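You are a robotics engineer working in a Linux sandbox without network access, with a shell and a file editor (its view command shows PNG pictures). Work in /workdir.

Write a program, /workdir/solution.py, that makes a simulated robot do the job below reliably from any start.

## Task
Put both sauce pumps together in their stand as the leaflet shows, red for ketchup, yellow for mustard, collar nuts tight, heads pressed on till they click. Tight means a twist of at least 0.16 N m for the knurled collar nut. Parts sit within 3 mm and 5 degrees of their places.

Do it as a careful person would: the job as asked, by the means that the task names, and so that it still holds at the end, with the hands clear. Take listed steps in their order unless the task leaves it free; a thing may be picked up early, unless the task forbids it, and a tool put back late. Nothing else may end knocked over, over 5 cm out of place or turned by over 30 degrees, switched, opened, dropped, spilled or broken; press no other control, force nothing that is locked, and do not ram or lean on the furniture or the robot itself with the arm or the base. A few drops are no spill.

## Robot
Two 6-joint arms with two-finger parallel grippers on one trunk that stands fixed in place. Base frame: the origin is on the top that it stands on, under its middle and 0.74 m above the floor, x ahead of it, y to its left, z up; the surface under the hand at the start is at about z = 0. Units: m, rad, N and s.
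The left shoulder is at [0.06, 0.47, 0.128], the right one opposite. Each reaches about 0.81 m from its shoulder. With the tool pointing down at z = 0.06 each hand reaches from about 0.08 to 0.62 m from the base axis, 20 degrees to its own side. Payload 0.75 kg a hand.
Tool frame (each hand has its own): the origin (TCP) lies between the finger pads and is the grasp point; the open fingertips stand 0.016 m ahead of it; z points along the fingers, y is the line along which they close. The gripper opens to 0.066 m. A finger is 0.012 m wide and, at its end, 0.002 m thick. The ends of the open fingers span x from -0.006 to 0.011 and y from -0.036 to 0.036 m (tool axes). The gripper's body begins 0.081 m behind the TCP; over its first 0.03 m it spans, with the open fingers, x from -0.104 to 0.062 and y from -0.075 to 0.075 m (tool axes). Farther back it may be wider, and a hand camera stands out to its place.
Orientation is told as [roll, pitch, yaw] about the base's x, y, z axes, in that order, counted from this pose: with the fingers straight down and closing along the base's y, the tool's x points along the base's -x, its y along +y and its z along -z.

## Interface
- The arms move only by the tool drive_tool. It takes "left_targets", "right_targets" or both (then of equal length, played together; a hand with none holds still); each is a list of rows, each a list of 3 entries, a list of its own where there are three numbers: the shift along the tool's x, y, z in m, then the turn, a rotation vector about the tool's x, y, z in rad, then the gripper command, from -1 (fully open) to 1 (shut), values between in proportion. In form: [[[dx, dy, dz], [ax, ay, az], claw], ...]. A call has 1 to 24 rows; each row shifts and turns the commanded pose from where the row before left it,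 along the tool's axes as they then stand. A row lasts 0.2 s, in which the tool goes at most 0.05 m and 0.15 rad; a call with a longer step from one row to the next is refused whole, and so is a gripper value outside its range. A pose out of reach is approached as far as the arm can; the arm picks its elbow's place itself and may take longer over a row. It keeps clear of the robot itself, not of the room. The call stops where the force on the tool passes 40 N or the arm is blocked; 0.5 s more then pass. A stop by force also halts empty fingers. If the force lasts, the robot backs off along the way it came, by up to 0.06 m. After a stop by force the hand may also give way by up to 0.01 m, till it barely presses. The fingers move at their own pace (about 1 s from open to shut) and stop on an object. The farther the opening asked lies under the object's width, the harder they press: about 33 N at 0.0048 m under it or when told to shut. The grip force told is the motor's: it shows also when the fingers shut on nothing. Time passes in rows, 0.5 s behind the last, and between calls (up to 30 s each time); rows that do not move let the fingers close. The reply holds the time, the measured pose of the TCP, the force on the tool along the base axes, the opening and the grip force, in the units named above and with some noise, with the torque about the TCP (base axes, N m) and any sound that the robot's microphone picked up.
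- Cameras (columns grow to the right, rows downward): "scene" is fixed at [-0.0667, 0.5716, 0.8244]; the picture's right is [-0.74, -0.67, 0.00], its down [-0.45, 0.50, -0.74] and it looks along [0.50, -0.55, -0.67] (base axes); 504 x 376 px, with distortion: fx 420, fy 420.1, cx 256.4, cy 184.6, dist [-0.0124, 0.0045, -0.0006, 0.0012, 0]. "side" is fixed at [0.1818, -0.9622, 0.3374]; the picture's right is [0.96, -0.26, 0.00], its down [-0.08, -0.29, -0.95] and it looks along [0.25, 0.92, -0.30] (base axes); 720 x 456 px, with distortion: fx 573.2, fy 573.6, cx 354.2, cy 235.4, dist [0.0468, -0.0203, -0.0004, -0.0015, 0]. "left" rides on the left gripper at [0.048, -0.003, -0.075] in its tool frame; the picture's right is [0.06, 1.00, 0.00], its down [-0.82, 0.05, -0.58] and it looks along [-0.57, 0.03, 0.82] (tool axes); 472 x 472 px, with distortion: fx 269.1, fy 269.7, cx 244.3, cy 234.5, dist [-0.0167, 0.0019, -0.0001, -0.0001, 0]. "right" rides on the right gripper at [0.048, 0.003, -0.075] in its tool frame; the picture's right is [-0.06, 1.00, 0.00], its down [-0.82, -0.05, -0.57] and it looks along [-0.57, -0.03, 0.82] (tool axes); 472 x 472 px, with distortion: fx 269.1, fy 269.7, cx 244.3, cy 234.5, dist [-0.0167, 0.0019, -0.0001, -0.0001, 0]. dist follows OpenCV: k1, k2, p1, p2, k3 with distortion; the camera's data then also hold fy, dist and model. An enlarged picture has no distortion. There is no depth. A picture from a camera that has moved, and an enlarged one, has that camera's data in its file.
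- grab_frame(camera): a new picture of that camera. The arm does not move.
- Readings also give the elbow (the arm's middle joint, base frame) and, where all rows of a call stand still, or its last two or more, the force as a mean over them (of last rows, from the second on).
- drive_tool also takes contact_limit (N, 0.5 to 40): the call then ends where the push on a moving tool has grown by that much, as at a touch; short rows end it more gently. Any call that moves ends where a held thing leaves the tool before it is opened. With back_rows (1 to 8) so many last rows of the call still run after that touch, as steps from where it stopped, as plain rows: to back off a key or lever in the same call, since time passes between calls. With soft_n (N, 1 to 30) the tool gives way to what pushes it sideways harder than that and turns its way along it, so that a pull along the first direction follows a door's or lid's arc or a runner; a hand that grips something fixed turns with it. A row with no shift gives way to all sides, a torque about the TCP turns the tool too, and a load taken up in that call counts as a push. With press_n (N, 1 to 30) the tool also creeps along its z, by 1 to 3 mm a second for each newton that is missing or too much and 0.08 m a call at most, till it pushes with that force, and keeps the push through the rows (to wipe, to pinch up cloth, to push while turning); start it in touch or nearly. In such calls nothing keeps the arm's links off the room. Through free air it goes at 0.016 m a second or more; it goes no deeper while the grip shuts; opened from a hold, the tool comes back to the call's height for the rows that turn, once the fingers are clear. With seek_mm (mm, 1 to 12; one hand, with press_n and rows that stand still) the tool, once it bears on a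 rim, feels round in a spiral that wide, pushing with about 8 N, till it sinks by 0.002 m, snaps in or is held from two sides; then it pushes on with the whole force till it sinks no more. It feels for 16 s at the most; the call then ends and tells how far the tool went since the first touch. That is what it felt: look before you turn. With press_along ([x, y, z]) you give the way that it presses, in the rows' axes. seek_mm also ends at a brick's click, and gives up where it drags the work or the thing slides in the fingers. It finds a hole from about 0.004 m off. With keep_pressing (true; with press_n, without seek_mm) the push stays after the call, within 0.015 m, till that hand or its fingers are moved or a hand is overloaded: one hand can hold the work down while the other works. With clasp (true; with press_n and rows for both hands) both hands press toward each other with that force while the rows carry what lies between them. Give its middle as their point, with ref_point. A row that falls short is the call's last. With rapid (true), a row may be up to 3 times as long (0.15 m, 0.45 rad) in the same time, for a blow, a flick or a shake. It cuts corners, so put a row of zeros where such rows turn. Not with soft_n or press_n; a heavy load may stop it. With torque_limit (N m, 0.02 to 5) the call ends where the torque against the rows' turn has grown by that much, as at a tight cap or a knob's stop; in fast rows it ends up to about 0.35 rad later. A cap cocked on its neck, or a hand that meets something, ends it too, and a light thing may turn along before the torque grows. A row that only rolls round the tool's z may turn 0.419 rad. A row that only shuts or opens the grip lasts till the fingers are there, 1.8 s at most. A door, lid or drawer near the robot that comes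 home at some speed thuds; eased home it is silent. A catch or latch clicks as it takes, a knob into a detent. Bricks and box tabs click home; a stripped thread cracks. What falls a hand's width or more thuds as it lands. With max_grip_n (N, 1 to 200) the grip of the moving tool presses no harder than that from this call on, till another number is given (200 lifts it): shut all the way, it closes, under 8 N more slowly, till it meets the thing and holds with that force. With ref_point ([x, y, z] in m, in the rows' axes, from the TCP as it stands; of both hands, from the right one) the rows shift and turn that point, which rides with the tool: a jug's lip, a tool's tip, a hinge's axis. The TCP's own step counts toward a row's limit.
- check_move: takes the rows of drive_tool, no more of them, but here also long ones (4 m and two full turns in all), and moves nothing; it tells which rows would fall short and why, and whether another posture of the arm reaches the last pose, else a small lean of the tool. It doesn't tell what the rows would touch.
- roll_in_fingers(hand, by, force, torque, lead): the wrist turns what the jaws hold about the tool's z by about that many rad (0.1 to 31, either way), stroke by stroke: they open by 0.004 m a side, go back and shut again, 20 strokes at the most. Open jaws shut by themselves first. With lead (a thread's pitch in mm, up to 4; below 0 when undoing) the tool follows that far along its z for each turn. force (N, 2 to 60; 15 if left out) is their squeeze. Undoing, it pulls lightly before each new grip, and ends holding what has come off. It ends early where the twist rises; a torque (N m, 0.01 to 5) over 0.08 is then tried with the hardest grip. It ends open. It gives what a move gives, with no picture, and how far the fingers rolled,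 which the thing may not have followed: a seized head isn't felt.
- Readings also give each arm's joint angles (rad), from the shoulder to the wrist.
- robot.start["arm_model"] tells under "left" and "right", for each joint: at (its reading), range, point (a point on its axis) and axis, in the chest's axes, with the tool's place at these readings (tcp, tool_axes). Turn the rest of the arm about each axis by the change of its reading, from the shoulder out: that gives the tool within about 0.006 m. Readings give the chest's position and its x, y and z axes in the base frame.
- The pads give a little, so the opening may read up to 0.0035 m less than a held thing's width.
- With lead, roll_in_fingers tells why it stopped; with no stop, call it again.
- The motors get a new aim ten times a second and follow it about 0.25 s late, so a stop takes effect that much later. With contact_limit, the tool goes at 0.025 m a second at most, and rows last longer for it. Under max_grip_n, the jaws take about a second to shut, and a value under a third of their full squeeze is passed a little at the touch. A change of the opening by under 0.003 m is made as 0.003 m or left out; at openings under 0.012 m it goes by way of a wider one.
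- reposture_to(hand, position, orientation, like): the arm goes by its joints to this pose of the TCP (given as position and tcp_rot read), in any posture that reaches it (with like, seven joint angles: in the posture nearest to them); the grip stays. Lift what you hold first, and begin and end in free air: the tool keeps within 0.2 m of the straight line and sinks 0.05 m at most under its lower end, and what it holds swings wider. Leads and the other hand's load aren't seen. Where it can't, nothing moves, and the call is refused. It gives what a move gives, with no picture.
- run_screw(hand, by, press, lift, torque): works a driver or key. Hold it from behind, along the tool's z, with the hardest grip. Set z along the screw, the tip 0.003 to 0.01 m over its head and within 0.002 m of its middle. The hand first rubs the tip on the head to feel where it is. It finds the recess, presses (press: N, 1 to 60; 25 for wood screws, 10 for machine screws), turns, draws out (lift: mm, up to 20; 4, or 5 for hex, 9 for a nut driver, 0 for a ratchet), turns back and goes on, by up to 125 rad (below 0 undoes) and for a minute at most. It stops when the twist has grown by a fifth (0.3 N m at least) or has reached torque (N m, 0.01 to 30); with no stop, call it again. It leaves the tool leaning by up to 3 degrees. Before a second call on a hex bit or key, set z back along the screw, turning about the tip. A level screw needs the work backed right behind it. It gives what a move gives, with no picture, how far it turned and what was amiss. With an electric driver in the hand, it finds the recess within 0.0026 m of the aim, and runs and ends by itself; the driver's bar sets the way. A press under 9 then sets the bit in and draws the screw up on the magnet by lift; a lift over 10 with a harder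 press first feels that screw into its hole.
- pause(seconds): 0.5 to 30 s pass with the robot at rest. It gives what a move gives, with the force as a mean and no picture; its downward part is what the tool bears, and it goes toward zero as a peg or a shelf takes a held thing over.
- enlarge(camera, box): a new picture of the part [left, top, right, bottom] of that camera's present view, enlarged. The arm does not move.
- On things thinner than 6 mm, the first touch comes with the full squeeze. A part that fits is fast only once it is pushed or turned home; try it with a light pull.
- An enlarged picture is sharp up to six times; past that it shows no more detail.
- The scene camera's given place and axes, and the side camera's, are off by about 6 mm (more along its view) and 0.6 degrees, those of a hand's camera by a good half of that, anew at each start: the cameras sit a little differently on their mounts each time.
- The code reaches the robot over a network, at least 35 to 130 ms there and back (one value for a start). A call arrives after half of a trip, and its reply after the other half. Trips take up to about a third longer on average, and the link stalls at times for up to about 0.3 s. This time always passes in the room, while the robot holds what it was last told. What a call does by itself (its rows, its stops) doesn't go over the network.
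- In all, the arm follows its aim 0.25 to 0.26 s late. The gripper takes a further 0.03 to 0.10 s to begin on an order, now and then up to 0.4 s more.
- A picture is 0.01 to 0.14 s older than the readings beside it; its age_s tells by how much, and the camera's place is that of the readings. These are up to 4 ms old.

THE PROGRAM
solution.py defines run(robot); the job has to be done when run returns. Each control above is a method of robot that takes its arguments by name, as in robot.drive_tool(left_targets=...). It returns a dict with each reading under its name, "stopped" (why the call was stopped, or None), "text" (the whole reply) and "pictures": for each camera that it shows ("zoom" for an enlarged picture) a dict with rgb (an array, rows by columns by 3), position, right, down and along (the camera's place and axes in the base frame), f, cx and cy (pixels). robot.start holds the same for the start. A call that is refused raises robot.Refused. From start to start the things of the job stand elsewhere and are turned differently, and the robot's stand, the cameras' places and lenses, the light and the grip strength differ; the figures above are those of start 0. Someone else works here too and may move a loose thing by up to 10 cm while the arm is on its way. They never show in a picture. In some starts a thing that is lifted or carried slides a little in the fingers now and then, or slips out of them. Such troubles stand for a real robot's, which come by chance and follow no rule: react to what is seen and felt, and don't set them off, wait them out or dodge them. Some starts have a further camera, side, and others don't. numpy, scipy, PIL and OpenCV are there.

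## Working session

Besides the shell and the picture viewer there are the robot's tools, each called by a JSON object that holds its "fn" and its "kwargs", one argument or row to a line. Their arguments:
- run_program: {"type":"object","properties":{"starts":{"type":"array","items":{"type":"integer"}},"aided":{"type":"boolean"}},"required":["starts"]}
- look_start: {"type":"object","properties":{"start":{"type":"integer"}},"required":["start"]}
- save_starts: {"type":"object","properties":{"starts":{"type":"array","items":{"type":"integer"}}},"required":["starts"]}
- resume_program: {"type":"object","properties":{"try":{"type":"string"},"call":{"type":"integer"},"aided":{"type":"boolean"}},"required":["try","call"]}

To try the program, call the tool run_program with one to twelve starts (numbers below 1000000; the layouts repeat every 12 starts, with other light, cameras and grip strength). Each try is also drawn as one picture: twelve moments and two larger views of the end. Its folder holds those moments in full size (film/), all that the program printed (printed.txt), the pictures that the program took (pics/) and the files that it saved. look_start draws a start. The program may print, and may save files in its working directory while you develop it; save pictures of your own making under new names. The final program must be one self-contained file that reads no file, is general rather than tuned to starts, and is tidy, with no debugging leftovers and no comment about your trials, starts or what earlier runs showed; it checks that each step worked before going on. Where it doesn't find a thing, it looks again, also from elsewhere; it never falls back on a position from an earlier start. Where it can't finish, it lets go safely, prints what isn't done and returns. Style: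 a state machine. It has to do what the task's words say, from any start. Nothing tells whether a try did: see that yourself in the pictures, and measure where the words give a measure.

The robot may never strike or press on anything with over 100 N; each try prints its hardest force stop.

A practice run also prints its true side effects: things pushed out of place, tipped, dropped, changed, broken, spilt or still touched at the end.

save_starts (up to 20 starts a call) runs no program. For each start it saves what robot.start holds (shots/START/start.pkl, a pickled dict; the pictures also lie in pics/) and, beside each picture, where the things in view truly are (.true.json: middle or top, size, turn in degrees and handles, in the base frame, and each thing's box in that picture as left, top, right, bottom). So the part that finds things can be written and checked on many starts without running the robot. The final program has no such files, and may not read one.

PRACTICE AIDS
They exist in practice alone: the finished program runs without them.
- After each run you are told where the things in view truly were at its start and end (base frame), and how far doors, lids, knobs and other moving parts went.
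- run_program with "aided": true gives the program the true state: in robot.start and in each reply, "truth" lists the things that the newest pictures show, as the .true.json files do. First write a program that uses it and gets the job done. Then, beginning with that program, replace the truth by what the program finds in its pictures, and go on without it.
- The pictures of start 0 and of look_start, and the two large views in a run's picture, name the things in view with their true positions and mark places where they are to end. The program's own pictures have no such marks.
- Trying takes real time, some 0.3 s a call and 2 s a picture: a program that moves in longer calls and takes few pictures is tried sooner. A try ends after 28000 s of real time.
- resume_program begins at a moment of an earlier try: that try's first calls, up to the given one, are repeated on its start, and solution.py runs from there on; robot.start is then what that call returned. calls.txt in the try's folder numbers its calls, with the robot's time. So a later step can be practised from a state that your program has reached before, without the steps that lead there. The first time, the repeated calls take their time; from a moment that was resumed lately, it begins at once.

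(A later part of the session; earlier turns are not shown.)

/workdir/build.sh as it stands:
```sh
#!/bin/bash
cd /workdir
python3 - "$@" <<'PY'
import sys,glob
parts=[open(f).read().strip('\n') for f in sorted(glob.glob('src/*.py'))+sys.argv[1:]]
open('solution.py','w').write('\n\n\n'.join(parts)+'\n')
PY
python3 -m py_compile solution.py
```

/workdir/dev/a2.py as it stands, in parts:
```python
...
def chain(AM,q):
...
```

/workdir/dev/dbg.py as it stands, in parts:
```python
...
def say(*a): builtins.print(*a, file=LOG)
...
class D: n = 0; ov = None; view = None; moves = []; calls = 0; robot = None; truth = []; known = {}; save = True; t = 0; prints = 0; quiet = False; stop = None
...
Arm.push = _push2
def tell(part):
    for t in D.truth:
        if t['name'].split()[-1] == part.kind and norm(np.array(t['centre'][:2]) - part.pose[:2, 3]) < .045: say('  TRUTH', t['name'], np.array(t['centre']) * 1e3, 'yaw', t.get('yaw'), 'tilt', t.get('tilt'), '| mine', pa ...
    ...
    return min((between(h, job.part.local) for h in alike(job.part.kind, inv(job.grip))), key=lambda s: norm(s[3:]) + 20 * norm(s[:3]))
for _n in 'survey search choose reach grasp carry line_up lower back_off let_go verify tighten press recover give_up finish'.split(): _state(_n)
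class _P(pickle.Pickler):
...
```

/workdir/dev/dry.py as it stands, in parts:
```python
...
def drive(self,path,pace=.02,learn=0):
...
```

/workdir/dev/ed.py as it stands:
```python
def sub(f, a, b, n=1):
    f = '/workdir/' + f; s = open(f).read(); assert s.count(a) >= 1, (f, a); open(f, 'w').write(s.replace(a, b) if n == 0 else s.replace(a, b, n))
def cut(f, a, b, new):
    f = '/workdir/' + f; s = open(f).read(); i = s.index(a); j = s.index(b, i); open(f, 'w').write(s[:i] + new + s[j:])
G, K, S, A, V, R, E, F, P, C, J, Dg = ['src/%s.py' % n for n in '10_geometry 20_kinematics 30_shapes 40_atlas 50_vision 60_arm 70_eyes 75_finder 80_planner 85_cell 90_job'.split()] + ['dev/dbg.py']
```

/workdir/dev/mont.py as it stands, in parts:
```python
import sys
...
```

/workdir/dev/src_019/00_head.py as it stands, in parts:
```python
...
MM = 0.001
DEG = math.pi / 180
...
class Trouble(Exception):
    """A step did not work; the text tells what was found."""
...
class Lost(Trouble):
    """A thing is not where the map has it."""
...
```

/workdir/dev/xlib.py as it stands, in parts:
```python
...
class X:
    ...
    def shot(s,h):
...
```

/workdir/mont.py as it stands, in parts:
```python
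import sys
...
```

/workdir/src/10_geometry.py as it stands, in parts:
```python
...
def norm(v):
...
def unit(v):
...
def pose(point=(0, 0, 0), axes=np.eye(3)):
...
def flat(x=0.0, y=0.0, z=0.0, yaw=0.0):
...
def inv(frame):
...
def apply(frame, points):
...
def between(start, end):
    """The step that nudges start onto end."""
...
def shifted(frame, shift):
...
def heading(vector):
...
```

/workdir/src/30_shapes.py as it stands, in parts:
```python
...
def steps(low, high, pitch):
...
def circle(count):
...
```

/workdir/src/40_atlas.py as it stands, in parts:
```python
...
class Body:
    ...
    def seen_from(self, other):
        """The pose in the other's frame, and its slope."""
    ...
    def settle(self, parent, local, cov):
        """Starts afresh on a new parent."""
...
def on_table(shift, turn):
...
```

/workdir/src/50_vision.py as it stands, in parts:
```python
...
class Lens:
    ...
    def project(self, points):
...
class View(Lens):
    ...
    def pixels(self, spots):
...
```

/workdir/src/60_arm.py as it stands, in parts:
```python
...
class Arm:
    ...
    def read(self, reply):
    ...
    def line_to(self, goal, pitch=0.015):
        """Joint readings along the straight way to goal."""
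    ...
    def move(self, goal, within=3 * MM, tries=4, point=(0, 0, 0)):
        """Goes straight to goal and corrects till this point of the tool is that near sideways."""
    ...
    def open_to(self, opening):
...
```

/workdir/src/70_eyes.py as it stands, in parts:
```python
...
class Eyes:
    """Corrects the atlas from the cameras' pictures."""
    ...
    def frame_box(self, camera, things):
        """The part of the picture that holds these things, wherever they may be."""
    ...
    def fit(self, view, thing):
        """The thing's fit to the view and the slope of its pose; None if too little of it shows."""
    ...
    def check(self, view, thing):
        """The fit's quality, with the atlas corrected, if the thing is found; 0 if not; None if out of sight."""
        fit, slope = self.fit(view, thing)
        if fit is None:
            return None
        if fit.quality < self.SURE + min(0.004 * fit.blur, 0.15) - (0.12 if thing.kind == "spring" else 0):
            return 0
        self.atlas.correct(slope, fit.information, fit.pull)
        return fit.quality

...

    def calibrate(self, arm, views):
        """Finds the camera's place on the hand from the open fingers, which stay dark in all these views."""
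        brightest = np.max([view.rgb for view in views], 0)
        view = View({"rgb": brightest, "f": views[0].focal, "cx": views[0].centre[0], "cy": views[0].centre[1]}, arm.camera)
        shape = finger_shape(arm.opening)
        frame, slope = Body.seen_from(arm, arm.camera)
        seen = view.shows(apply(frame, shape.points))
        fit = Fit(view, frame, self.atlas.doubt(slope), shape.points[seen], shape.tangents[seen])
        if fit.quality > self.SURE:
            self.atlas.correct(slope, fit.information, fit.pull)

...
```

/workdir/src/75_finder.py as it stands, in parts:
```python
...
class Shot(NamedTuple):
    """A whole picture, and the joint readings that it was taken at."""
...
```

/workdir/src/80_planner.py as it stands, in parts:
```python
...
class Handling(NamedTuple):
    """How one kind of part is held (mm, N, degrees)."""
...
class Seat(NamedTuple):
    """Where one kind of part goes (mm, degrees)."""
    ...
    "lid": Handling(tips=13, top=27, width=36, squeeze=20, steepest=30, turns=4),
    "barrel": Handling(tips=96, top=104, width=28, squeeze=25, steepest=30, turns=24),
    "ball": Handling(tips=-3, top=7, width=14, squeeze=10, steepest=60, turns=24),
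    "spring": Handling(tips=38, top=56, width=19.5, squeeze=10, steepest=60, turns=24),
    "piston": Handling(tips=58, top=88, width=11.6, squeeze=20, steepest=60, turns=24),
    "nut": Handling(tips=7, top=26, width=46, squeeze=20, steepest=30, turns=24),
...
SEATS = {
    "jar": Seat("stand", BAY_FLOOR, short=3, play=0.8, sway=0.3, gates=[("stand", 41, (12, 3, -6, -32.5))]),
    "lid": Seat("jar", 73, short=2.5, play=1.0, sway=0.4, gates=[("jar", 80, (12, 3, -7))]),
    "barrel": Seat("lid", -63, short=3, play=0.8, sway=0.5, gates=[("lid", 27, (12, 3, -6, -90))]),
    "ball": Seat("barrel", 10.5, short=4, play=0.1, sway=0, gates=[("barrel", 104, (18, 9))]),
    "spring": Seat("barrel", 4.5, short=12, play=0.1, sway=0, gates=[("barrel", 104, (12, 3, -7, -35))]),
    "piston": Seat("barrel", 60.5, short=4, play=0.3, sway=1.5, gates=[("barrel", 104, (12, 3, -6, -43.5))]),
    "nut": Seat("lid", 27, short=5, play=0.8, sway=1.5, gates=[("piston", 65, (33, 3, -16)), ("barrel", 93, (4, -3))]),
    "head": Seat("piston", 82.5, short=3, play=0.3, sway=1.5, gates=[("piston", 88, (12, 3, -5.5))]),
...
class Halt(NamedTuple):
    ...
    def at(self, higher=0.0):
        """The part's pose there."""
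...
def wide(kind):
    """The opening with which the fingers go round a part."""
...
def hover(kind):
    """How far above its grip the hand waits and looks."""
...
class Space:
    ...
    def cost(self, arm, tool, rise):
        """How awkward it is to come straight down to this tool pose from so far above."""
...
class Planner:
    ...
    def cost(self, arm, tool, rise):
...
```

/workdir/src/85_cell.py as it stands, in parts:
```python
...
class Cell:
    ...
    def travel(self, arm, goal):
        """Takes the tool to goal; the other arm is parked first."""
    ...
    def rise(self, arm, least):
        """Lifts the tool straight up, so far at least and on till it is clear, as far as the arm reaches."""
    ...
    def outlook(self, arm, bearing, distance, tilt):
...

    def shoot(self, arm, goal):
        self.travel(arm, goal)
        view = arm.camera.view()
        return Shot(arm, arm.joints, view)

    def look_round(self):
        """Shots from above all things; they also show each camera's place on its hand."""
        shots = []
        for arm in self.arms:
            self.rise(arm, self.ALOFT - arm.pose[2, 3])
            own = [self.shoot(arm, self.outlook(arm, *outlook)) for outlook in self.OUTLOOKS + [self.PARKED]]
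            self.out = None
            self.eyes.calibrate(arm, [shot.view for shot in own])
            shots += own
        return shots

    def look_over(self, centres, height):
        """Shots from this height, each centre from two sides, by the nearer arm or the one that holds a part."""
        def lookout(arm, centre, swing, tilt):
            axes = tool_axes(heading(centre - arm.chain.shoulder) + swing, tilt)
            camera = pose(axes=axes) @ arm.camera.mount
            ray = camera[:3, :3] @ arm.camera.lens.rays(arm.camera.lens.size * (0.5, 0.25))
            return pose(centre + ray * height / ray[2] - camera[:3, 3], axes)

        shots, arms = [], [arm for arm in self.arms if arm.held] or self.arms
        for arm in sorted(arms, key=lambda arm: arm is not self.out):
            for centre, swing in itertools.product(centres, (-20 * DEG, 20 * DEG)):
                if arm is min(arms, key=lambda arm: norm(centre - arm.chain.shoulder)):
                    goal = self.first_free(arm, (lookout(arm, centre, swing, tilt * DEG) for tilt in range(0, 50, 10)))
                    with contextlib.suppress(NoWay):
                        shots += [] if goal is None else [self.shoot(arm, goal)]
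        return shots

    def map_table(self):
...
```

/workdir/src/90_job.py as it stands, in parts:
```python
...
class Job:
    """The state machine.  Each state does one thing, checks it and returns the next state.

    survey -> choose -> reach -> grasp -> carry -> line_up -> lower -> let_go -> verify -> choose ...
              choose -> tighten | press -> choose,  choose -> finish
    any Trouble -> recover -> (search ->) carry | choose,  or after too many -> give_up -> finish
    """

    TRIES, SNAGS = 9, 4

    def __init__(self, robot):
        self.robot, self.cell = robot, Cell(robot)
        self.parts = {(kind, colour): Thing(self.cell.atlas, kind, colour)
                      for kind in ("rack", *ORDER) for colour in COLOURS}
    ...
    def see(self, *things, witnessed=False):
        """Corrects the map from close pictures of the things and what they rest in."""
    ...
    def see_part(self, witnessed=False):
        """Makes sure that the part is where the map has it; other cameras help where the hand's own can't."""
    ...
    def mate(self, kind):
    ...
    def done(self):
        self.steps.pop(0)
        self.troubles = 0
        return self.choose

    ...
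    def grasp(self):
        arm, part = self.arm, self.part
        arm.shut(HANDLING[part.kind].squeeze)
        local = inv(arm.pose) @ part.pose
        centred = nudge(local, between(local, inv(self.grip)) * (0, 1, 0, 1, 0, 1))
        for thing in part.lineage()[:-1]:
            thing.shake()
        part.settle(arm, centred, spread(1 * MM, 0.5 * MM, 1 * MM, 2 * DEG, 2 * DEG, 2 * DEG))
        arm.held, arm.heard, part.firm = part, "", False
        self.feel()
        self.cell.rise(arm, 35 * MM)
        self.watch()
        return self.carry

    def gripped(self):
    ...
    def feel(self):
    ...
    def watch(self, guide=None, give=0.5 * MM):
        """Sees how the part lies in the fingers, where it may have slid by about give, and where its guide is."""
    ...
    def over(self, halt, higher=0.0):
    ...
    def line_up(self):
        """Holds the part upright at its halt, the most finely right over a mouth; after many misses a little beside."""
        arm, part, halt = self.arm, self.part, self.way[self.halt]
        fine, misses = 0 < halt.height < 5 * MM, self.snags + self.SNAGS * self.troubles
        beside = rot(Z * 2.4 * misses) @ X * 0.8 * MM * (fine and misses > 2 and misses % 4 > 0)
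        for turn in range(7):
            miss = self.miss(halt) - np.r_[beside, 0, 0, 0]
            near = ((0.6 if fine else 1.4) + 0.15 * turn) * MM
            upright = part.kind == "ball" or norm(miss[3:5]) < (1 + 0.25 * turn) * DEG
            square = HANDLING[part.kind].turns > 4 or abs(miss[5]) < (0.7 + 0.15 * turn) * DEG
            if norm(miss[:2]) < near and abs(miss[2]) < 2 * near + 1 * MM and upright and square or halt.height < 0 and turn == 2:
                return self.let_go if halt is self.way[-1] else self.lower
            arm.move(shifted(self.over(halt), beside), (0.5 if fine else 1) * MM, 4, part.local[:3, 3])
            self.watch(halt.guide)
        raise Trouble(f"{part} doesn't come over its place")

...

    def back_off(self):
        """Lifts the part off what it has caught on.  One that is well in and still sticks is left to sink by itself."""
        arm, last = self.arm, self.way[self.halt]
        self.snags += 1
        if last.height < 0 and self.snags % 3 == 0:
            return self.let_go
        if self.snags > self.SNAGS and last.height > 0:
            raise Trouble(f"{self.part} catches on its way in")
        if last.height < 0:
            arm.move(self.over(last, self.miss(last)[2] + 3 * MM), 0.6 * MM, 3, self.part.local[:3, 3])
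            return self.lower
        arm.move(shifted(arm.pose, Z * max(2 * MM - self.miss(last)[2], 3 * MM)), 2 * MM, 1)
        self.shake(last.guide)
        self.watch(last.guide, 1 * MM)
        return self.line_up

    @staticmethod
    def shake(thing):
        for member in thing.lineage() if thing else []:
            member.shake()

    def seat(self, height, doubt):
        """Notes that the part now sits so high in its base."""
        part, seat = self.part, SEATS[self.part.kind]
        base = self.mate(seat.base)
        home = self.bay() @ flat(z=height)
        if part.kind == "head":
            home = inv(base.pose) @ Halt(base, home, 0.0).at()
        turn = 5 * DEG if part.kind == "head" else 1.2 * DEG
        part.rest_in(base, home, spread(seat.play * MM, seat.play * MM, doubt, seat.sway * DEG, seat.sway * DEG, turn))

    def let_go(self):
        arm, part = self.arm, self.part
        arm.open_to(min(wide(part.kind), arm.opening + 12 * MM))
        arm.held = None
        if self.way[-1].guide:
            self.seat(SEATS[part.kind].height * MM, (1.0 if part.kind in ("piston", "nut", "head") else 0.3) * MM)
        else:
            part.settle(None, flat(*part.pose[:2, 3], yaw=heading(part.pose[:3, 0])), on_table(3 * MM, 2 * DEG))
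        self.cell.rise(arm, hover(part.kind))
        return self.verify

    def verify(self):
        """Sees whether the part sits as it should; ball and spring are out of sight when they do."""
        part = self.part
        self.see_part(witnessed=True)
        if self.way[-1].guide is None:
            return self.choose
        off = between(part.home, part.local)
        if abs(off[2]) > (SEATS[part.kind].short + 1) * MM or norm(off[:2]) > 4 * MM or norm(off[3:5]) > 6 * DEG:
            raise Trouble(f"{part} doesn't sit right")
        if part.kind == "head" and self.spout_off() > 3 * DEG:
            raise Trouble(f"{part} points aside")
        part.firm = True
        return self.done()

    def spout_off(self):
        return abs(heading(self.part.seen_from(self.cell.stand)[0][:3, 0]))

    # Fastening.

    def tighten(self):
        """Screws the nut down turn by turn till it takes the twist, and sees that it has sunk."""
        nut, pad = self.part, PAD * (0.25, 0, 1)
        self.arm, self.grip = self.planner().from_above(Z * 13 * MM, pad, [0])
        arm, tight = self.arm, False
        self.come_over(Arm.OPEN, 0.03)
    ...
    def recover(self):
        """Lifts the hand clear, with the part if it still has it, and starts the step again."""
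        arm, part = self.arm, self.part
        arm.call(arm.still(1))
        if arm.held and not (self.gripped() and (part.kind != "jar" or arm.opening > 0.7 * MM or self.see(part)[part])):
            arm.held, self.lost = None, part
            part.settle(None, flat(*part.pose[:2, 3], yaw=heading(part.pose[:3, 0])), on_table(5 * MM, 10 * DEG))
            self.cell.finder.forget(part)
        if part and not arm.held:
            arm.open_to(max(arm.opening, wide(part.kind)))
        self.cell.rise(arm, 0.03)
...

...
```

```bash
cd /workdir && cat > /tmp/e.py <<'EOF'
exec(open('/workdir/dev/ed.py').read())
sub(P, '"barrel": Handling(tips=96, top=104, width=28, squeeze=25, steepest=30, turns=24)', '"barrel": Handling(tips=96, top=104, width=28, squeeze=25, steepest=30, turns=12)')
sub(P, 'width=11.6, squeeze=20, steepest=60, turns=24', 'width=11.6, squeeze=20, steepest=60, turns=12')
sub(P, '"nut": Seat("lid", 27, short=5,', '"nut": Seat("lid", 27, short=1.7,')
sub(E, '''        if fit.quality < self.SURE + min(0.004 * fit.blur, 0.15) - (0.12 if thing.kind == "spring" else 0):
''', '''        if fit.quality < self.SURE + min(0.004 * fit.blur, 0.15) - 0.12 * (thing.firm or thing.kind == "spring"):
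''')
sub(E, '''    def calibrate(self''', '''    def green_bore(self, camera, barrel):
        """Whether the barrel's bore shines green, as it does over a ball that no spring covers."""
        view = camera.view(self.frame_box(camera, [barrel]))
        mouth = np.concatenate([circle(6 * radius) * radius + Z * 103 for radius in range(1, 10)]) * MM
        spots = view.pixels(view.project(apply(barrel.seen_from(camera)[0], mouth)))
        red, green, blue = cv2.GaussianBlur(view.rgb.astype(np.float32), (0, 0), 1.5)[spots].T + 6
        return np.percentile(2 * green / (red + blue), 90) > 1.2

    def calibrate(self''')
cut(C, '    def shoot(self', '    def look_round', '''    @staticmethod
    def shoot(arm):
        view = arm.camera.view()
        return Shot(arm, arm.joints, view)

''')
sub(C, '''            own = [self.shoot(arm, self.outlook(arm, *outlook)) for outlook in self.OUTLOOKS + [self.PARKED]]
            self.out = None
            self.eyes.calibrate(arm, [shot.view for shot in own])
            shots += own
''', '''            for outlook in self.OUTLOOKS + [self.PARKED]:
                self.travel(arm, self.outlook(arm, *outlook))
                shots.append(self.shoot(arm))
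            self.out = None
            self.eyes.calibrate(arm, [shot.view for shot in shots if shot.arm is arm])
''')
sub(C, '''    def look_over(self, centres, height):
        """Shots from this height, each centre from two sides, by the nearer arm or the one that holds a part."""
''', '''    def tour(self, centres, height):
        """Takes a camera this high over each centre, from two sides, and yields its arm: the nearer one, or the laden one."""
''')
sub(C, "shots, arms = [], [arm for arm in self.arms if arm.held] or self.arms", "arms = [arm for arm in self.arms if arm.held] or self.arms")
sub(C, '''                    with contextlib.suppress(NoWay):
                        shots += [] if goal is None else [self.shoot(arm, goal)]
        return shots
''', '''                    if goal is not None:
                        with contextlib.suppress(NoWay):
                            self.travel(arm, goal)
                            yield arm

    def look_over(self, centres, height):
        return [self.shoot(arm) for arm in self.tour(centres, height)]
''')
sub(J, "X * 0.8 * MM * (fine and misses > 2 and misses % 4 > 0)", "X * MM * (fine and misses > 1 and misses % 4 > 0)")
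sub(J, '''        arm.held, arm.heard, part.firm = part, "", False
        self.feel()
''', '''        arm.held, arm.heard, part.firm = part, "", False
        self.feel()
        if self.plugged():
            self.halt, self.snags = len(self.way) - 2, 0
            return self.wring
''')
cut(J, '    def back_off(self)', '    @staticmethod\n    def shake', '''    def back_off(self):
        """Lifts the part off what it has caught on.  One that is well in and still sticks is left to sink by itself."""
        arm, last = self.arm, self.way[self.halt]
        self.snags += 1
        if (last.height < 0 or self.plugged()) and self.snags % 3 == 0:
            return self.let_go
        if self.plugged():
            return self.wring
        if self.snags > self.SNAGS and last.height > 0:
            raise Trouble(f"{self.part} catches on its way in")
        if last.height < 0:
            arm.move(self.over(last, self.miss(last)[2] + 3 * MM), 0.6 * MM, 3, self.part.local[:3, 3])
            return self.lower
        arm.move(shifted(arm.pose, Z * max(2 * MM - self.miss(last)[2], 3 * MM)), 2 * MM, 1)
        self.shake(last.guide)
        self.watch(last.guide, 1 * MM)
        return self.line_up

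    def plugged(self):
        """Whether the part is a piston that is in its bore; lifting it could pull the barrel out."""
        off = between(self.mate("barrel").pose, self.part.pose)
        return self.part.kind == "piston" and norm(off[:2]) < 4 * MM and off[2] < 100 * MM

    def wring(self):
        """Turns a piston that sticks, by small steps and under a light push, till it slides down."""
        arm, part, halt, planner = self.arm, self.part, self.way[-1], self.planner()
        turn = min((-4 * DEG, 4 * DEG), key=lambda turn: planner.cost(arm, halt.at() @ inv(part.local @ flat(yaw=6 * turn)), 0.03))
        trim, height = np.zeros(3), self.miss(halt)[2]
        for _ in range(20):
            miss = self.miss(halt)
            if miss[2] < 6 * MM:
                break
            if height - miss[2] < 2.5 * MM:
                part.local = part.local @ flat(yaw=turn)
            trim, height = np.clip(trim - miss[:3] * (0.6, 0.6, 0), -4 * MM, 4 * MM), miss[2]
            arm.drive(arm.line_to(shifted(self.over(halt, height - 5 * MM), trim)), pace=0.008, learn=0.0)
        self.halt = len(self.way) - 2
        self.shake(halt.guide)
        self.watch(halt.guide, 2 * MM)
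        return self.lower

''')
cut(J, '    def let_go(self)', '    def spout_off', '''    def let_go(self):
        arm, part = self.arm, self.part
        high = max(self.miss(self.way[-1])[2], 0)
        arm.open_to(min(wide(part.kind), arm.opening + 12 * MM))
        arm.held = None
        if self.way[-1].guide:
            self.seat(SEATS[part.kind].height * MM, (1.0 if part.kind in ("piston", "nut", "head") else 0.3) * MM + high / 2)
        else:
            part.settle(None, flat(*part.pose[:2, 3], yaw=heading(part.pose[:3, 0])), on_table(3 * MM, 2 * DEG))
        self.cell.rise(arm, hover(part.kind))
        return self.peer if self.way[-1].guide and part.kind in ("ball", "spring") else self.verify

    def verify(self):
        """Sees whether the part sits as it should."""
        part, seat = self.part, SEATS[self.part.kind]
        self.see_part(witnessed=True)
        if self.way[-1].guide is None:
            return self.choose
        off = between(part.home, part.local)
        if abs(off[2]) > (seat.short + 1) * MM or norm(off[:2]) > 4 * MM or norm(off[3:5]) > (3 + seat.sway) * DEG:
            raise Trouble(f"{part} doesn't sit right")
        if part.kind == "head" and self.spout_off() > 3 * DEG:
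            raise Trouble(f"{part} points aside")
        return self.done()

    def peer(self):
        """Looks into the barrel for the ball or the spring, if need be from higher up too."""
        barrel = self.mate("barrel")
        for self.arm in itertools.chain([self.arm], self.cell.tour([apply(barrel.pose, Z * 0.1)], 0.18)):
            self.see(barrel)
            if self.cell.eyes.green_bore(self.arm.camera, barrel) == (self.part.kind == "ball"):
                return self.done()
        raise Lost(self.part)

''')
sub(J, '''        self.steps.pop(0)
        self.troubles = 0
''', '''        self.steps.pop(0)
        self.part.firm, self.troubles = True, 0
''')
sub(J, '''        if part and not arm.held:
            arm.open_to''', '''        if arm.held and self.plugged():
            return self.let_go
        if part and not arm.held:
            arm.open_to''')
sub(J, '''    survey -> choose -> reach -> grasp -> carry -> line_up -> lower -> let_go -> verify -> choose ...
              choose -> tighten | press -> choose,  choose -> finish
''', '''    survey -> choose -> reach -> grasp -> carry -> line_up <-> lower -> let_go -> verify | peer -> choose ...
              lower -> back_off -> line_up | wring,  choose -> tighten | press -> choose,  choose -> finish
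''')
sub(Dg, 'back_off let_go verify tighten', 'back_off wring let_go verify peer tighten')
sub(Dg, "def tell(part):", '''_gb = Eyes.green_bore
def _gb2(self, camera, barrel):
    pc = np.percentile
    def spy(a, q):
        r = pc(a, q)
        if q == 90: say('   GREEN c%d %.2f off-axis %.0f' % (D.calls, r, math.acos(unit(camera.pose[:3, 3] - apply(barrel.pose, Z * .1))[2]) / DEG))
        return r
    np.percentile = spy
    try: return _gb(self, camera, barrel)
    finally: np.percentile = pc
Eyes.green_bore = _gb2
def tell(part):''')
EOF
python3 /tmp/e.py && echo "RESUME = ('021_start10', 1295, 'choose')" > dev/x3.py && ./build.sh dev/dbg.py dev/x3.py; cat dev/dry.py | head -50; cat dev/lg.sh; cat dev/stat.py
```

```text
# dry run of the state machine with an ideal robot and no vision
exec(open('/workdir/dev/off.py').read())
class Ideal(Fake):
    Refused=KeyError
    def drive_tool(s,**k): return {}
    def roll_in_fingers(s,**k): return {}
def call(self,rows,**o):
    for r in rows: assert norm(r[0])<.0501 and norm(r[1])<.1501,r
    Ideal.rows+=len(rows); self.opening=(1-self.claw)/2*self.OPEN if self.claw<1 else self.opening
def drive(self,path,pace=.02,learn=0):
    for q in path: self.call(self.rows_to(q,pace)); self.stand_at(q)
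Arm.call=call; Arm.drive=drive; Camera.view=lambda s,b=None:None; Eyes.register=lambda s:None
Arm.lower=lambda s,goal,*a:s.move(goal,1e-4)
Arm.roll=lambda s,a,t:(20,True)
def push(s,f): s.heard='snap'; return 5
Arm.push=push
_shut=Arm.shut
def shut(s,f): _shut(s,f); s.opening=HANDLING[job.part.kind].width*MM
Arm.shut=shut
Eyes.look=lambda s,cams,things,frame=None:{t:.9 for t in things}
Eyes.calibrate=lambda *a:True
def find(s,thing,shots,near=None):
    p=[p for k,c,p in LAY if k==thing.kind and c==thing.colour][0]; thing.settle(None,p,on_table(.001,.01)); s.eyes.things+=thing.family(); return True
Finder.find=find
_r=Job.reach
def reach(s):
    OUT.append('%s%s:%s%.0f%s'%(s.part.colour[0],s.part.kind[:3],s.arm.side[0].upper(),math.acos(np.clip(-s.over_part()[2,2],-1,1))/DEG,'' if s.way[0].guide else '>%s'%np.round(s.way[0].mouth[:2,3]*100).astype(int))); return _r(s)
Job.reach=reach
_fa=Planner.from_above
def fa(s,*a):
    r=_fa(s,*a); OUT.append('(%s%.0f)'%(r[0].side[0].upper(),math.acos(np.clip(-r[1][2,2],-1,1))/DEG)); return r
Planner.from_above=fa
import collections
WIT=[]
_w=Eyes.witnesses
def w(s,arm,things):
    r=_w(s,arm,things); WIT.append('+'.join(c.name[:2] for c in r) or 'NONE:'+things[-1].kind); return r
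Eyes.witnesses=w
for n in map(int,sys.argv[1].split(',')):
    LAY=pickle.load(open(f'/workdir/dev/lay{n}.pkl','rb')); OUT=[]; Ideal.rows=0; t0=time.process_time()
    job=Job(Ideal(n)); job.run(job.survey); print(n,'cpu %.0f rows %d'%(time.process_time()-t0,Ideal.rows),' '.join(OUT),flush=True)
    print('   witnesses',dict(collections.Counter(WIT)),[np.round(a.joints,1) for a in job.cell.arms]); WIT.clear()
#!/bin/bash
# lg.sh run from to [pattern-to-drop]: log lines between calls
python3 - "$@" <<'PY'
import sys,re
run,a,b=sys.argv[1],int(sys.argv[2]),int(sys.argv[3]); drop=sys.argv[4] if len(sys.argv)>4 else None
c=0
for l in open(f'/workdir/runs/{run}/log.txt'):
    m=re.search(r'\bc(\d+)\b',l)
    if m: c=int(m.group(1))
    if a<=c<=b and not (drop and re.search(drop,l)):
        l=re.sub(r' +',' ',l.rstrip()).replace('[ ','[').replace(' ]',']').replace('. ',' ').replace('.]',']').replace("the ","").replace(" pump's","")
        print(re.sub(r' t\d+ real\d+ cpu\d+','',l)[:200])
PY
import re,sys,collections,numpy as np
runs=sys.argv[1:]
S=collections.defaultdict(list)
for run in runs:
    cur=None;last=None
    for l in open(f'/workdir/runs/{run}/log.txt'):
        m=re.match(r"STATE (\w+) c(\d+) t(\d+) real(\d+) cpu(\d+) +(?:the (\w+) pump's (\w+))?",l)
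        if not m: continue
        st,c,real=m[1],int(m[2]),int(m[4])
        if st in('reach','tighten','press'):
            key=(m[6],m[7]+('' if st=='reach' else '*'))
            if key!=last: cur=dict(c0=c,r0=real,snag=0,rec=0,col=m[6][0]); S[key[1]].append(cur); last=key
        if cur:
            cur['calls']=c-cur['c0']; cur['real']=real-cur['r0']; cur['snag']+=st=='back_off'; cur['rec']+=st=='recover'
for k,v in S.items(): print('%-7s'%k,'calls %3.0f real %3.0f'%(np.median([x['calls'] for x in v]),np.median([x['real'] for x in v])),' '.join('%s%d%s'%(x['col'],x['snag'],'!'*min(x['rec'],3)) for x in v))
```

```bash
cd /workdir && sed -i 's/^Eyes.calibrate=lambda \*a:True/Eyes.calibrate=lambda *a:True\nEyes.green_bore=lambda *a:job.part.kind=="ball"/' dev/dry.py && head -12 dev/off.py | cut -c1-200; timeout 500 python3 dev/dry.py 0,3 2>&1 | tail -8 | cut -c1-600
```

```text
import glob,json,pickle,sys,os,time
sys.path.insert(0,'/workdir')
exec('\n\n'.join(open(f).read() for f in sorted(glob.glob('/workdir/src/*.py'))))
from PIL import Image
from mont import mont
np.set_printoptions(precision=1,suppress=True,linewidth=200)
U6 = np.r_[[1000] * 3, [1 / DEG] * 3]
def load(f):
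    d=json.load(open(f[:-4]+'.json')); d['rgb']=np.array(Image.open(f).convert('RGB')); return d
class Fake:
    def __init__(s,n): s.start=pickle.load(open(f'/workdir/shots/{n}/start.pkl','rb'))
def show(arm,pic):
both pumps are put together
0 cpu 69 rows 1767 rjar:R10 yjar:R0 rlid:R0 ylid:R0 rbar:L0>[25  3] rbar:R10 ybar:R0 rbal:R40 ybal:R0 rspr:L30 yspr:R0 rpis:L40 ypis:R0 rnut:L30 (R0) ynut:R0 (R0) rhea:R30 (R10) yhea:R0 (R0)
   witnesses {'si+sc': 54, 'si+le': 18, 'si+ri': 19} [array([-0.6, -0.3,  1.6,  0.4,  1.9, -1.8]), array([-0.6, -0.2,  1.6,  0.4,  2. , -1.9])]
both pumps are put together
3 cpu 63 rows 1802 rjar:L0 yjar:R0 rlid:L0 ylid:R0 rbar:L0 ybar:R0 rbal:L0 ybal:R0 rspr:L0 yspr:R0 rpis:L0 ypis:R0 rnut:L0 (L0) ynut:R0 (R0) rhea:L0 (L0) yhea:R0 (R0)
   witnesses {'si+ri': 43, 'si+le': 41, 'si+sc': 3, 'le+si': 3} [array([-0.5, -0.2,  1.5,  0.4,  2.1, -2.2]), array([-0.5, -0.2,  1.5,  0.4,  2.1, -2.2])]
```

{"fn": "resume_program", "kwargs": {
  "try": "021_start10",
  "call": 1295,
  "aided": true
}}

```text
start 10: the program ran to its end; ended at 1728 s after 140 calls; force stops 0; side effects: none; picture: runs/024_start10/film.png
truly, at the start (base frame, m): pump stand middle [0.279, -0.186, 0.021], turned -76.0 degrees; sauce jar middle [0.37, 0.027, 0.04], turned -95.0 degrees; jar lid middle [0.153, 0.017, 0.014], turned -94.0 degrees; pump barrel middle [0.479, 0.054, 0.057], turned -94.0 degrees; valve ball middle [0.469, -0.086, 0.022], turned -94.0 degrees; pump spring middle [0.475, 0.004, 0.033], turned -94.0 degrees; red piston middle [0.472, -0.042, 0.049], turned -94.0 degrees; sauce jar middle [0.316, -0.377, 0.04], turned -82.0 degrees; jar lid middle [0.206, -0.411, 0.014], turned -75.0 degrees; pump barrel middle [0.511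, -0.477, 0.057], turned -71.0 degrees; valve ball middle [0.464, -0.345, 0.022], turned -71.0 degrees; pump spring middle [0.494, -0.43, 0.033], turned -71.0 degrees; yellow piston middle [0.479, -0.386, 0.049], turned -71.0 degrees; knurled collar nut middle [0.336, 0.116, 0.013], turned -68.0 degrees; red pump head middle [0.247, 0.107, 0.012], turned -83.0 degrees; knurled collar nut middle [0.371, -0.488, 0.013], turned -108.0 degrees
truly, at the end (base frame, m): pump stand middle [0.279, -0.186, 0.021], turned -76.0 degrees; sauce jar middle [0.275, -0.13, 0.049], turned -77.0 degrees; jar lid middle [0.275, -0.13, 0.096], turned -76.0 degrees; pump barrel middle [0.274, -0.129, 0.071], turned -117.0 degrees; valve ball middle [0.274, -0.129, 0.029], turned -19.0 degrees; pump spring middle [0.275, -0.129, 0.051], turned -117.0 degrees; red piston middle [0.274, -0.13, 0.123], turned -73.0 degrees; sauce jar middle [0.302, -0.238, 0.049], turned -77.0 degrees; jar lid middle [0.302, -0.238, 0.096], turned -76.0 degrees; pump barrel middle [0.302, -0.238, 0.071], turned -46.0 degrees; valve ball middle [0.302, -0.238, 0.029], turned -117.0 degrees; pump spring middle [0.301, -0.237, 0.051], turned 56.0 degrees; yellow piston middle [0.302, -0.237, 0.123], turned -46.0 degrees; knurled collar nut middle [0.275, -0.13, 0.114], turned -126.0 degrees; red pump head middle [0.253, -0.135, 0.167], turned -76.0 degrees; knurled collar nut middle [0.302, -0.238, 0.114], turned -61.0 degrees
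both pumps are put together
```

```bash
cd /workdir; dev/lg.sh 024_start10 0 9999 'fit c|LOOK|drive' | cut -c1-170 | head -70
```

```text
STATE choose c1295
STATE reach c1295 red head right tilt 20 az 52 -> red piston
STATE grasp c1309 red head
STATE carry c1312 red head h-6 inhand [2.3 0.1 1 -0.5 0.8 -0.7] lean 1.3 miss [-9 237.6 -122.7] tilt 20
STATE line_up c1321 red head h12 inhand [2.6 0.1 0.3 -1.5 1.6 -1.2] lean 1.2 miss [0.2 -0.6 -0.9] tilt 21
STATE lower c1321 red head
STATE line_up c1326 red head h3 inhand [2.6 0.2 0.3 -1.3 1.3 -1] lean 0.3 miss [0.4 -0.1 -0] tilt 21
STATE lower c1326 red head
STATE let_go c1334 red head h-6 inhand [2.6 0.2 0.4 -1.4 1 -0.7] lean 0.5 miss [-0.3 -0.1 2.4] tilt 21
STATE verify c1336 red head
 RESULT red head [0.1 -0.6 84.6] lean 0.9
 TRUTH red pump head [253 -135 174] yaw -76.0 tilt 4 | mine [272.8 -130.4 163.9] yaw -75.9 lean 0.6 stand [-76.0]
STATE choose c1339
STATE press c1339 red head
 c1352 push F 9.1 at [274.8 -127.8 200.7]
 c1353 push F 13.9 at [275.8 -128.8 199.7]
 c1354 push F 16.1 at [275.1 -128.8 199.3]
 c1355 push F 17.4 at [275 -128.8 198.9]
 NOTE c1356 ['heard: snap']
 c1356 push F 16.9 at [274.1 -129.4 194.7]
 RESULT red head [0 0.2 75.7] lean 1.5
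 TRUTH red pump head [253 -135 167] yaw -76.0 tilt 0 | mine [272.9 -130.2 155] yaw -76.9 lean 1.6 stand [-76.0]
STATE choose c1362
STATE reach c1362 yellow head right tilt 0 az 13 -> yellow piston
STATE grasp c1373 yellow head
STATE carry c1376 yellow head h-6 inhand [0.3 0 0.5 0.3 3.3 0.6] lean 3.4 miss [-52.6 -268.4 -123.4] tilt 0
STATE line_up c1386 yellow head h12 inhand [0.7 0.1 -0.2 0.2 3.4 0.7] lean 0.5 miss [-0.6 0.1 -0.7] tilt 3
STATE lower c1386 yellow head
STATE line_up c1391 yellow head h3 inhand [0.7 0.1 -0.2 0 3.3 0.8] lean 0.3 miss [-1.3 0.3 -0] tilt 3
STATE lower c1398 yellow head
STATE let_go c1406 yellow head h-6 inhand [0.8 0.1 -0.3 -0.1 3.4 1] lean 0.0 miss [-0.7 -0.3 1.3] tilt 3
STATE verify c1408 yellow head
 RESULT yellow head [-0 -0.7 84.2] lean 1.8
STATE choose c1411
STATE press c1411 yellow head
 c1422 push F 10.6 at [301.6 -236.9 201.2]
 c1423 push F 13.0 at [301.6 -237.2 200.9]
 c1424 push F 14.7 at [301.9 -237.3 200.3]
 c1425 push F 17.0 at [301.7 -237.6 199.8]
 c1426 push F 18.4 at [301.3 -238.1 199.3]
 c1427 push F 18.0 at [301 -238.2 197.2]
 NOTE c1428 ['heard: snap']
 c1428 push F 19.6 at [300.7 -238.6 195.1]
 RESULT yellow head [-0 0.2 76.2] lean 3.1
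STATE choose c1434
STATE finish c1434 yellow head
PRINT both pumps are put together
END c1435 t1728 real2766
```

View /workdir/runs/024_start10/film.png

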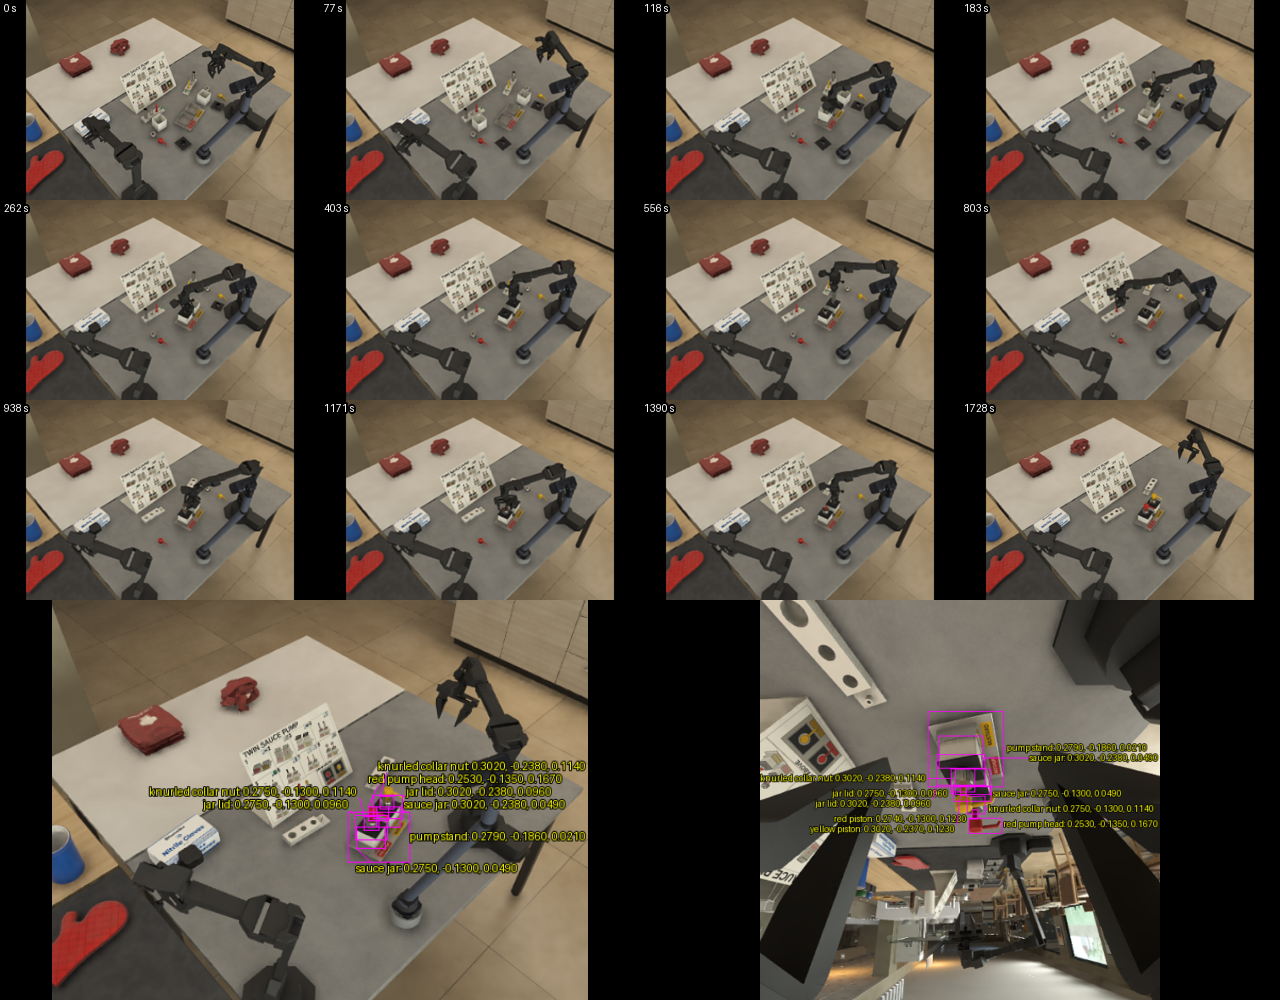

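```bash
cd /workdir && grep -n "NOTE\|PRINT" runs/019_start2/log.txt | head -8 | cut -c1-200; grep -h NOTE runs/019_start*/log.txt runs/02[01]_start*/log.txt | sed 's/c[0-9]*//; s/[0-9.]\+/N/g' | sort | uniq -c | sort -rn | head -12 | cut -c1-220
```

```text
220:  NOTE c171 ['stopped in row 6 (right hand): the held thing left the tool; the commanded pose is now the measured one']
221:PRINT trouble: the right arm was stopped: stopped in row 6 (right hand): the held thing left the tool; the commanded pose is now the measured one
519:  NOTE c351 ['heard: thud']
574:  NOTE c380 ['heard: thud']
769:PRINT trouble: the stand is not where it was
785:PRINT trouble: the stand is not where it was
801:PRINT trouble: the stand is not where it was
817:PRINT trouble: the stand is not where it was
     18   NOTE  ['heard: thud']
      6   NOTE  ['fingers rolled: N', 'strokes: N']
      2   NOTE  ['fingers rolled: N', 'strokes: N', 'stopped: the twist at the wrist rose to the torque asked for']
      1   NOTE  ['stopped in row N (right hand): the held thing left the tool; the commanded pose is now the measured one']
      1   NOTE  ['heard: thud, thud', 'stopped in row N (right hand): the held thing left the tool; the commanded pose is now the measured one']
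```

```bash
cd /workdir && sed -n 205,232p runs/019_start2/log.txt | grep -v "fit c" | cut -c1-170; echo; grep -l "thud, thud" runs/0*/log.txt; f=$(grep -l "thud, thud" runs/0*/log.txt | head -1); n=$(grep -n "thud, thud" $f | head -1 | cut -d: -f1); sed -n "$((n-12)),$((n+3))p" $f | grep -v "fit c" | cut -c1-170
```

```text
STATE reach c157 t218 real344 cpu54 the yellow pump's lid right tilt 0 az 60 -> the yellow pump's jar
    c159 r drive1 [-200.9 -153.6   -3.8] miss [ 0.   0.2 -1. ] F [2.2 4.2 1.3] w 55.8
    c162 r drive1 [ -0.6   0.5 -80.6] miss [-0.1  0.4  0.3] F [0.7 0.6 2.8] w 55.8
    c164 r drive2 [ -0.   -0.5 -17.9] miss [0.2 0.6 0. ] F [0.  0.8 3.7] w 55.8
    c166 r drive2 [ -0.1  -0.7 -16.7] miss [-0.5 -0.4 -0. ] F [0.9 0.9 2.6] w 55.8
STATE grasp c167 t228 real358 cpu56 the yellow pump's lid 
    c169 r drive3 [ 0.1 -0.  40.2] miss [-1.6 -2.5 -0.6] F [-0.7  0.7 -5.6] w 35.2
STATE carry c170 t232 real362 cpu56 the yellow pump's lid inhand [-1.2 -0.  -1.   0.3 -0.4  0.2] lean 0.2 miss [-167.2  -49.8  -41.5] tilt 1
  NOTE c171 ['stopped in row 6 (right hand): the held thing left the tool; the commanded pose is now the measured one']
PRINT trouble: the right arm was stopped: stopped in row 6 (right hand): the held thing left the tool; the commanded pose is now the measured one
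STATE recover c171 t235 real366 cpu56 the yellow pump's lid 
    c174 r drive2 [-0.  0. 30.] miss [-1.2 -1.6  1.2] F [ 0.7  0.3 -4.2] w 55.6
STATE search c175 t241 real370 cpu56 the yellow pump's lid 
    c176 r drive1 [-21.9  -0.2  53.4] miss [ 1.9 -0.3  0. ] F [ 1.3 -0.1 -3.8] w 65.6
    c178 r drive1 [  4.2 -13.5   0.1] miss [-0.2 -1.1  0.9] F [3.2 3.3 2.9] w 65.6
   recheck the yellow pump's lid 2 True [ 194.2 -261.6    0. ] yaw -83 lean 0 cpu 0.1
STATE choose c179 t246 real375 cpu57  
STATE reach c179 t246 real376 cpu57 the yellow pump's lid right tilt 0 az 37 -> the yellow pump's jar
    c181 r drive1 [ -11.1    5.3 -108.6] miss [-0.2  1.7  1. ] F [ 1.1 -0.2  3.7] w 55.8

runs/021_start8/log.txt
    c1270 r drive1 [-146.  -184.4   -7. ] miss [-0.5 -1.5 -5.9] F [0.4 5.4 1.7] w 10.7
    c1272 r drive1 [11.  -9.3  5.8] miss [-0.5 -0.7 -0.9] F [0.6 4.9 1.2] w 10.7
    c1275 r drive1 [ 133.8 -206.     0.9] miss [-0.   0.9  0.7] F [3.9 1.  0.4] w 10.7
    c1277 r drive1 [ -6.  -14.7  -0.8] miss [-0.3  1.3  0.9] F [3.7 0.1 0.7] w 10.7
    c1279 r drive1 [286.9  13.5  -0.9] miss [0.4 1.  6.2] F [-12.8   0.1  -7.2] w 10.7
    c1281 r drive1 [ -7.5 -14.4  -6.2] miss [ 0.7  1.  -0. ] F [9.2 0.2 1.4] w 10.7
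   recheck the stand 22 True [ 397.8 -148.3   -0.7] yaw -87 lean 0 cpu 0.6
   recheck the yellow pump's barrel 22 False [ 412.2 -205.1   19.1] yaw -86 lean 0 cpu 0.3
   find the yellow pump's barrel 22 False [ 412.2 -205.1   19.1] yaw -86 lean 0 cpu 6.3
PRINT trouble: the yellow pump's barrel is not where it was
STATE give_up c1282 t1640 real3669 cpu291 the yellow pump's piston 
    c1283 r drive1 [-0.  0. 10.] miss [-0.1  0.3  0.7] F [-12.    0.2  -7.4] w 10.7
  NOTE c1284 ['heard: thud, thud', 'stopped in row 16 (right hand): the held thing left the tool; the commanded pose is now the measured one']
    c1285 r drive1 [ 0.  0. -5.] miss [-0.2  0.2 -0.1] F [7.7 9.2 2.6] w 0.0
    c1286 r drive1 [ 0.3 -0.4 -4.9] miss [-0.5  0.1  2.8] F [6.8 9.3 3.7] w 0.0
    c1287 r drive1 [ 0.5 -0.1 -7.8] miss [-0.1  0.5  0.4] F [5.9 8.4 2.8] w 0.0
```

```bash
cd /workdir && ./build.sh dev/dbg.py && mkdir -p bak && cp solution.py bak/sol_025.py; rm -rf runs/019_start*/pics runs/019_start*/ov runs/020_start*/ov
```

```text
(no output)
```

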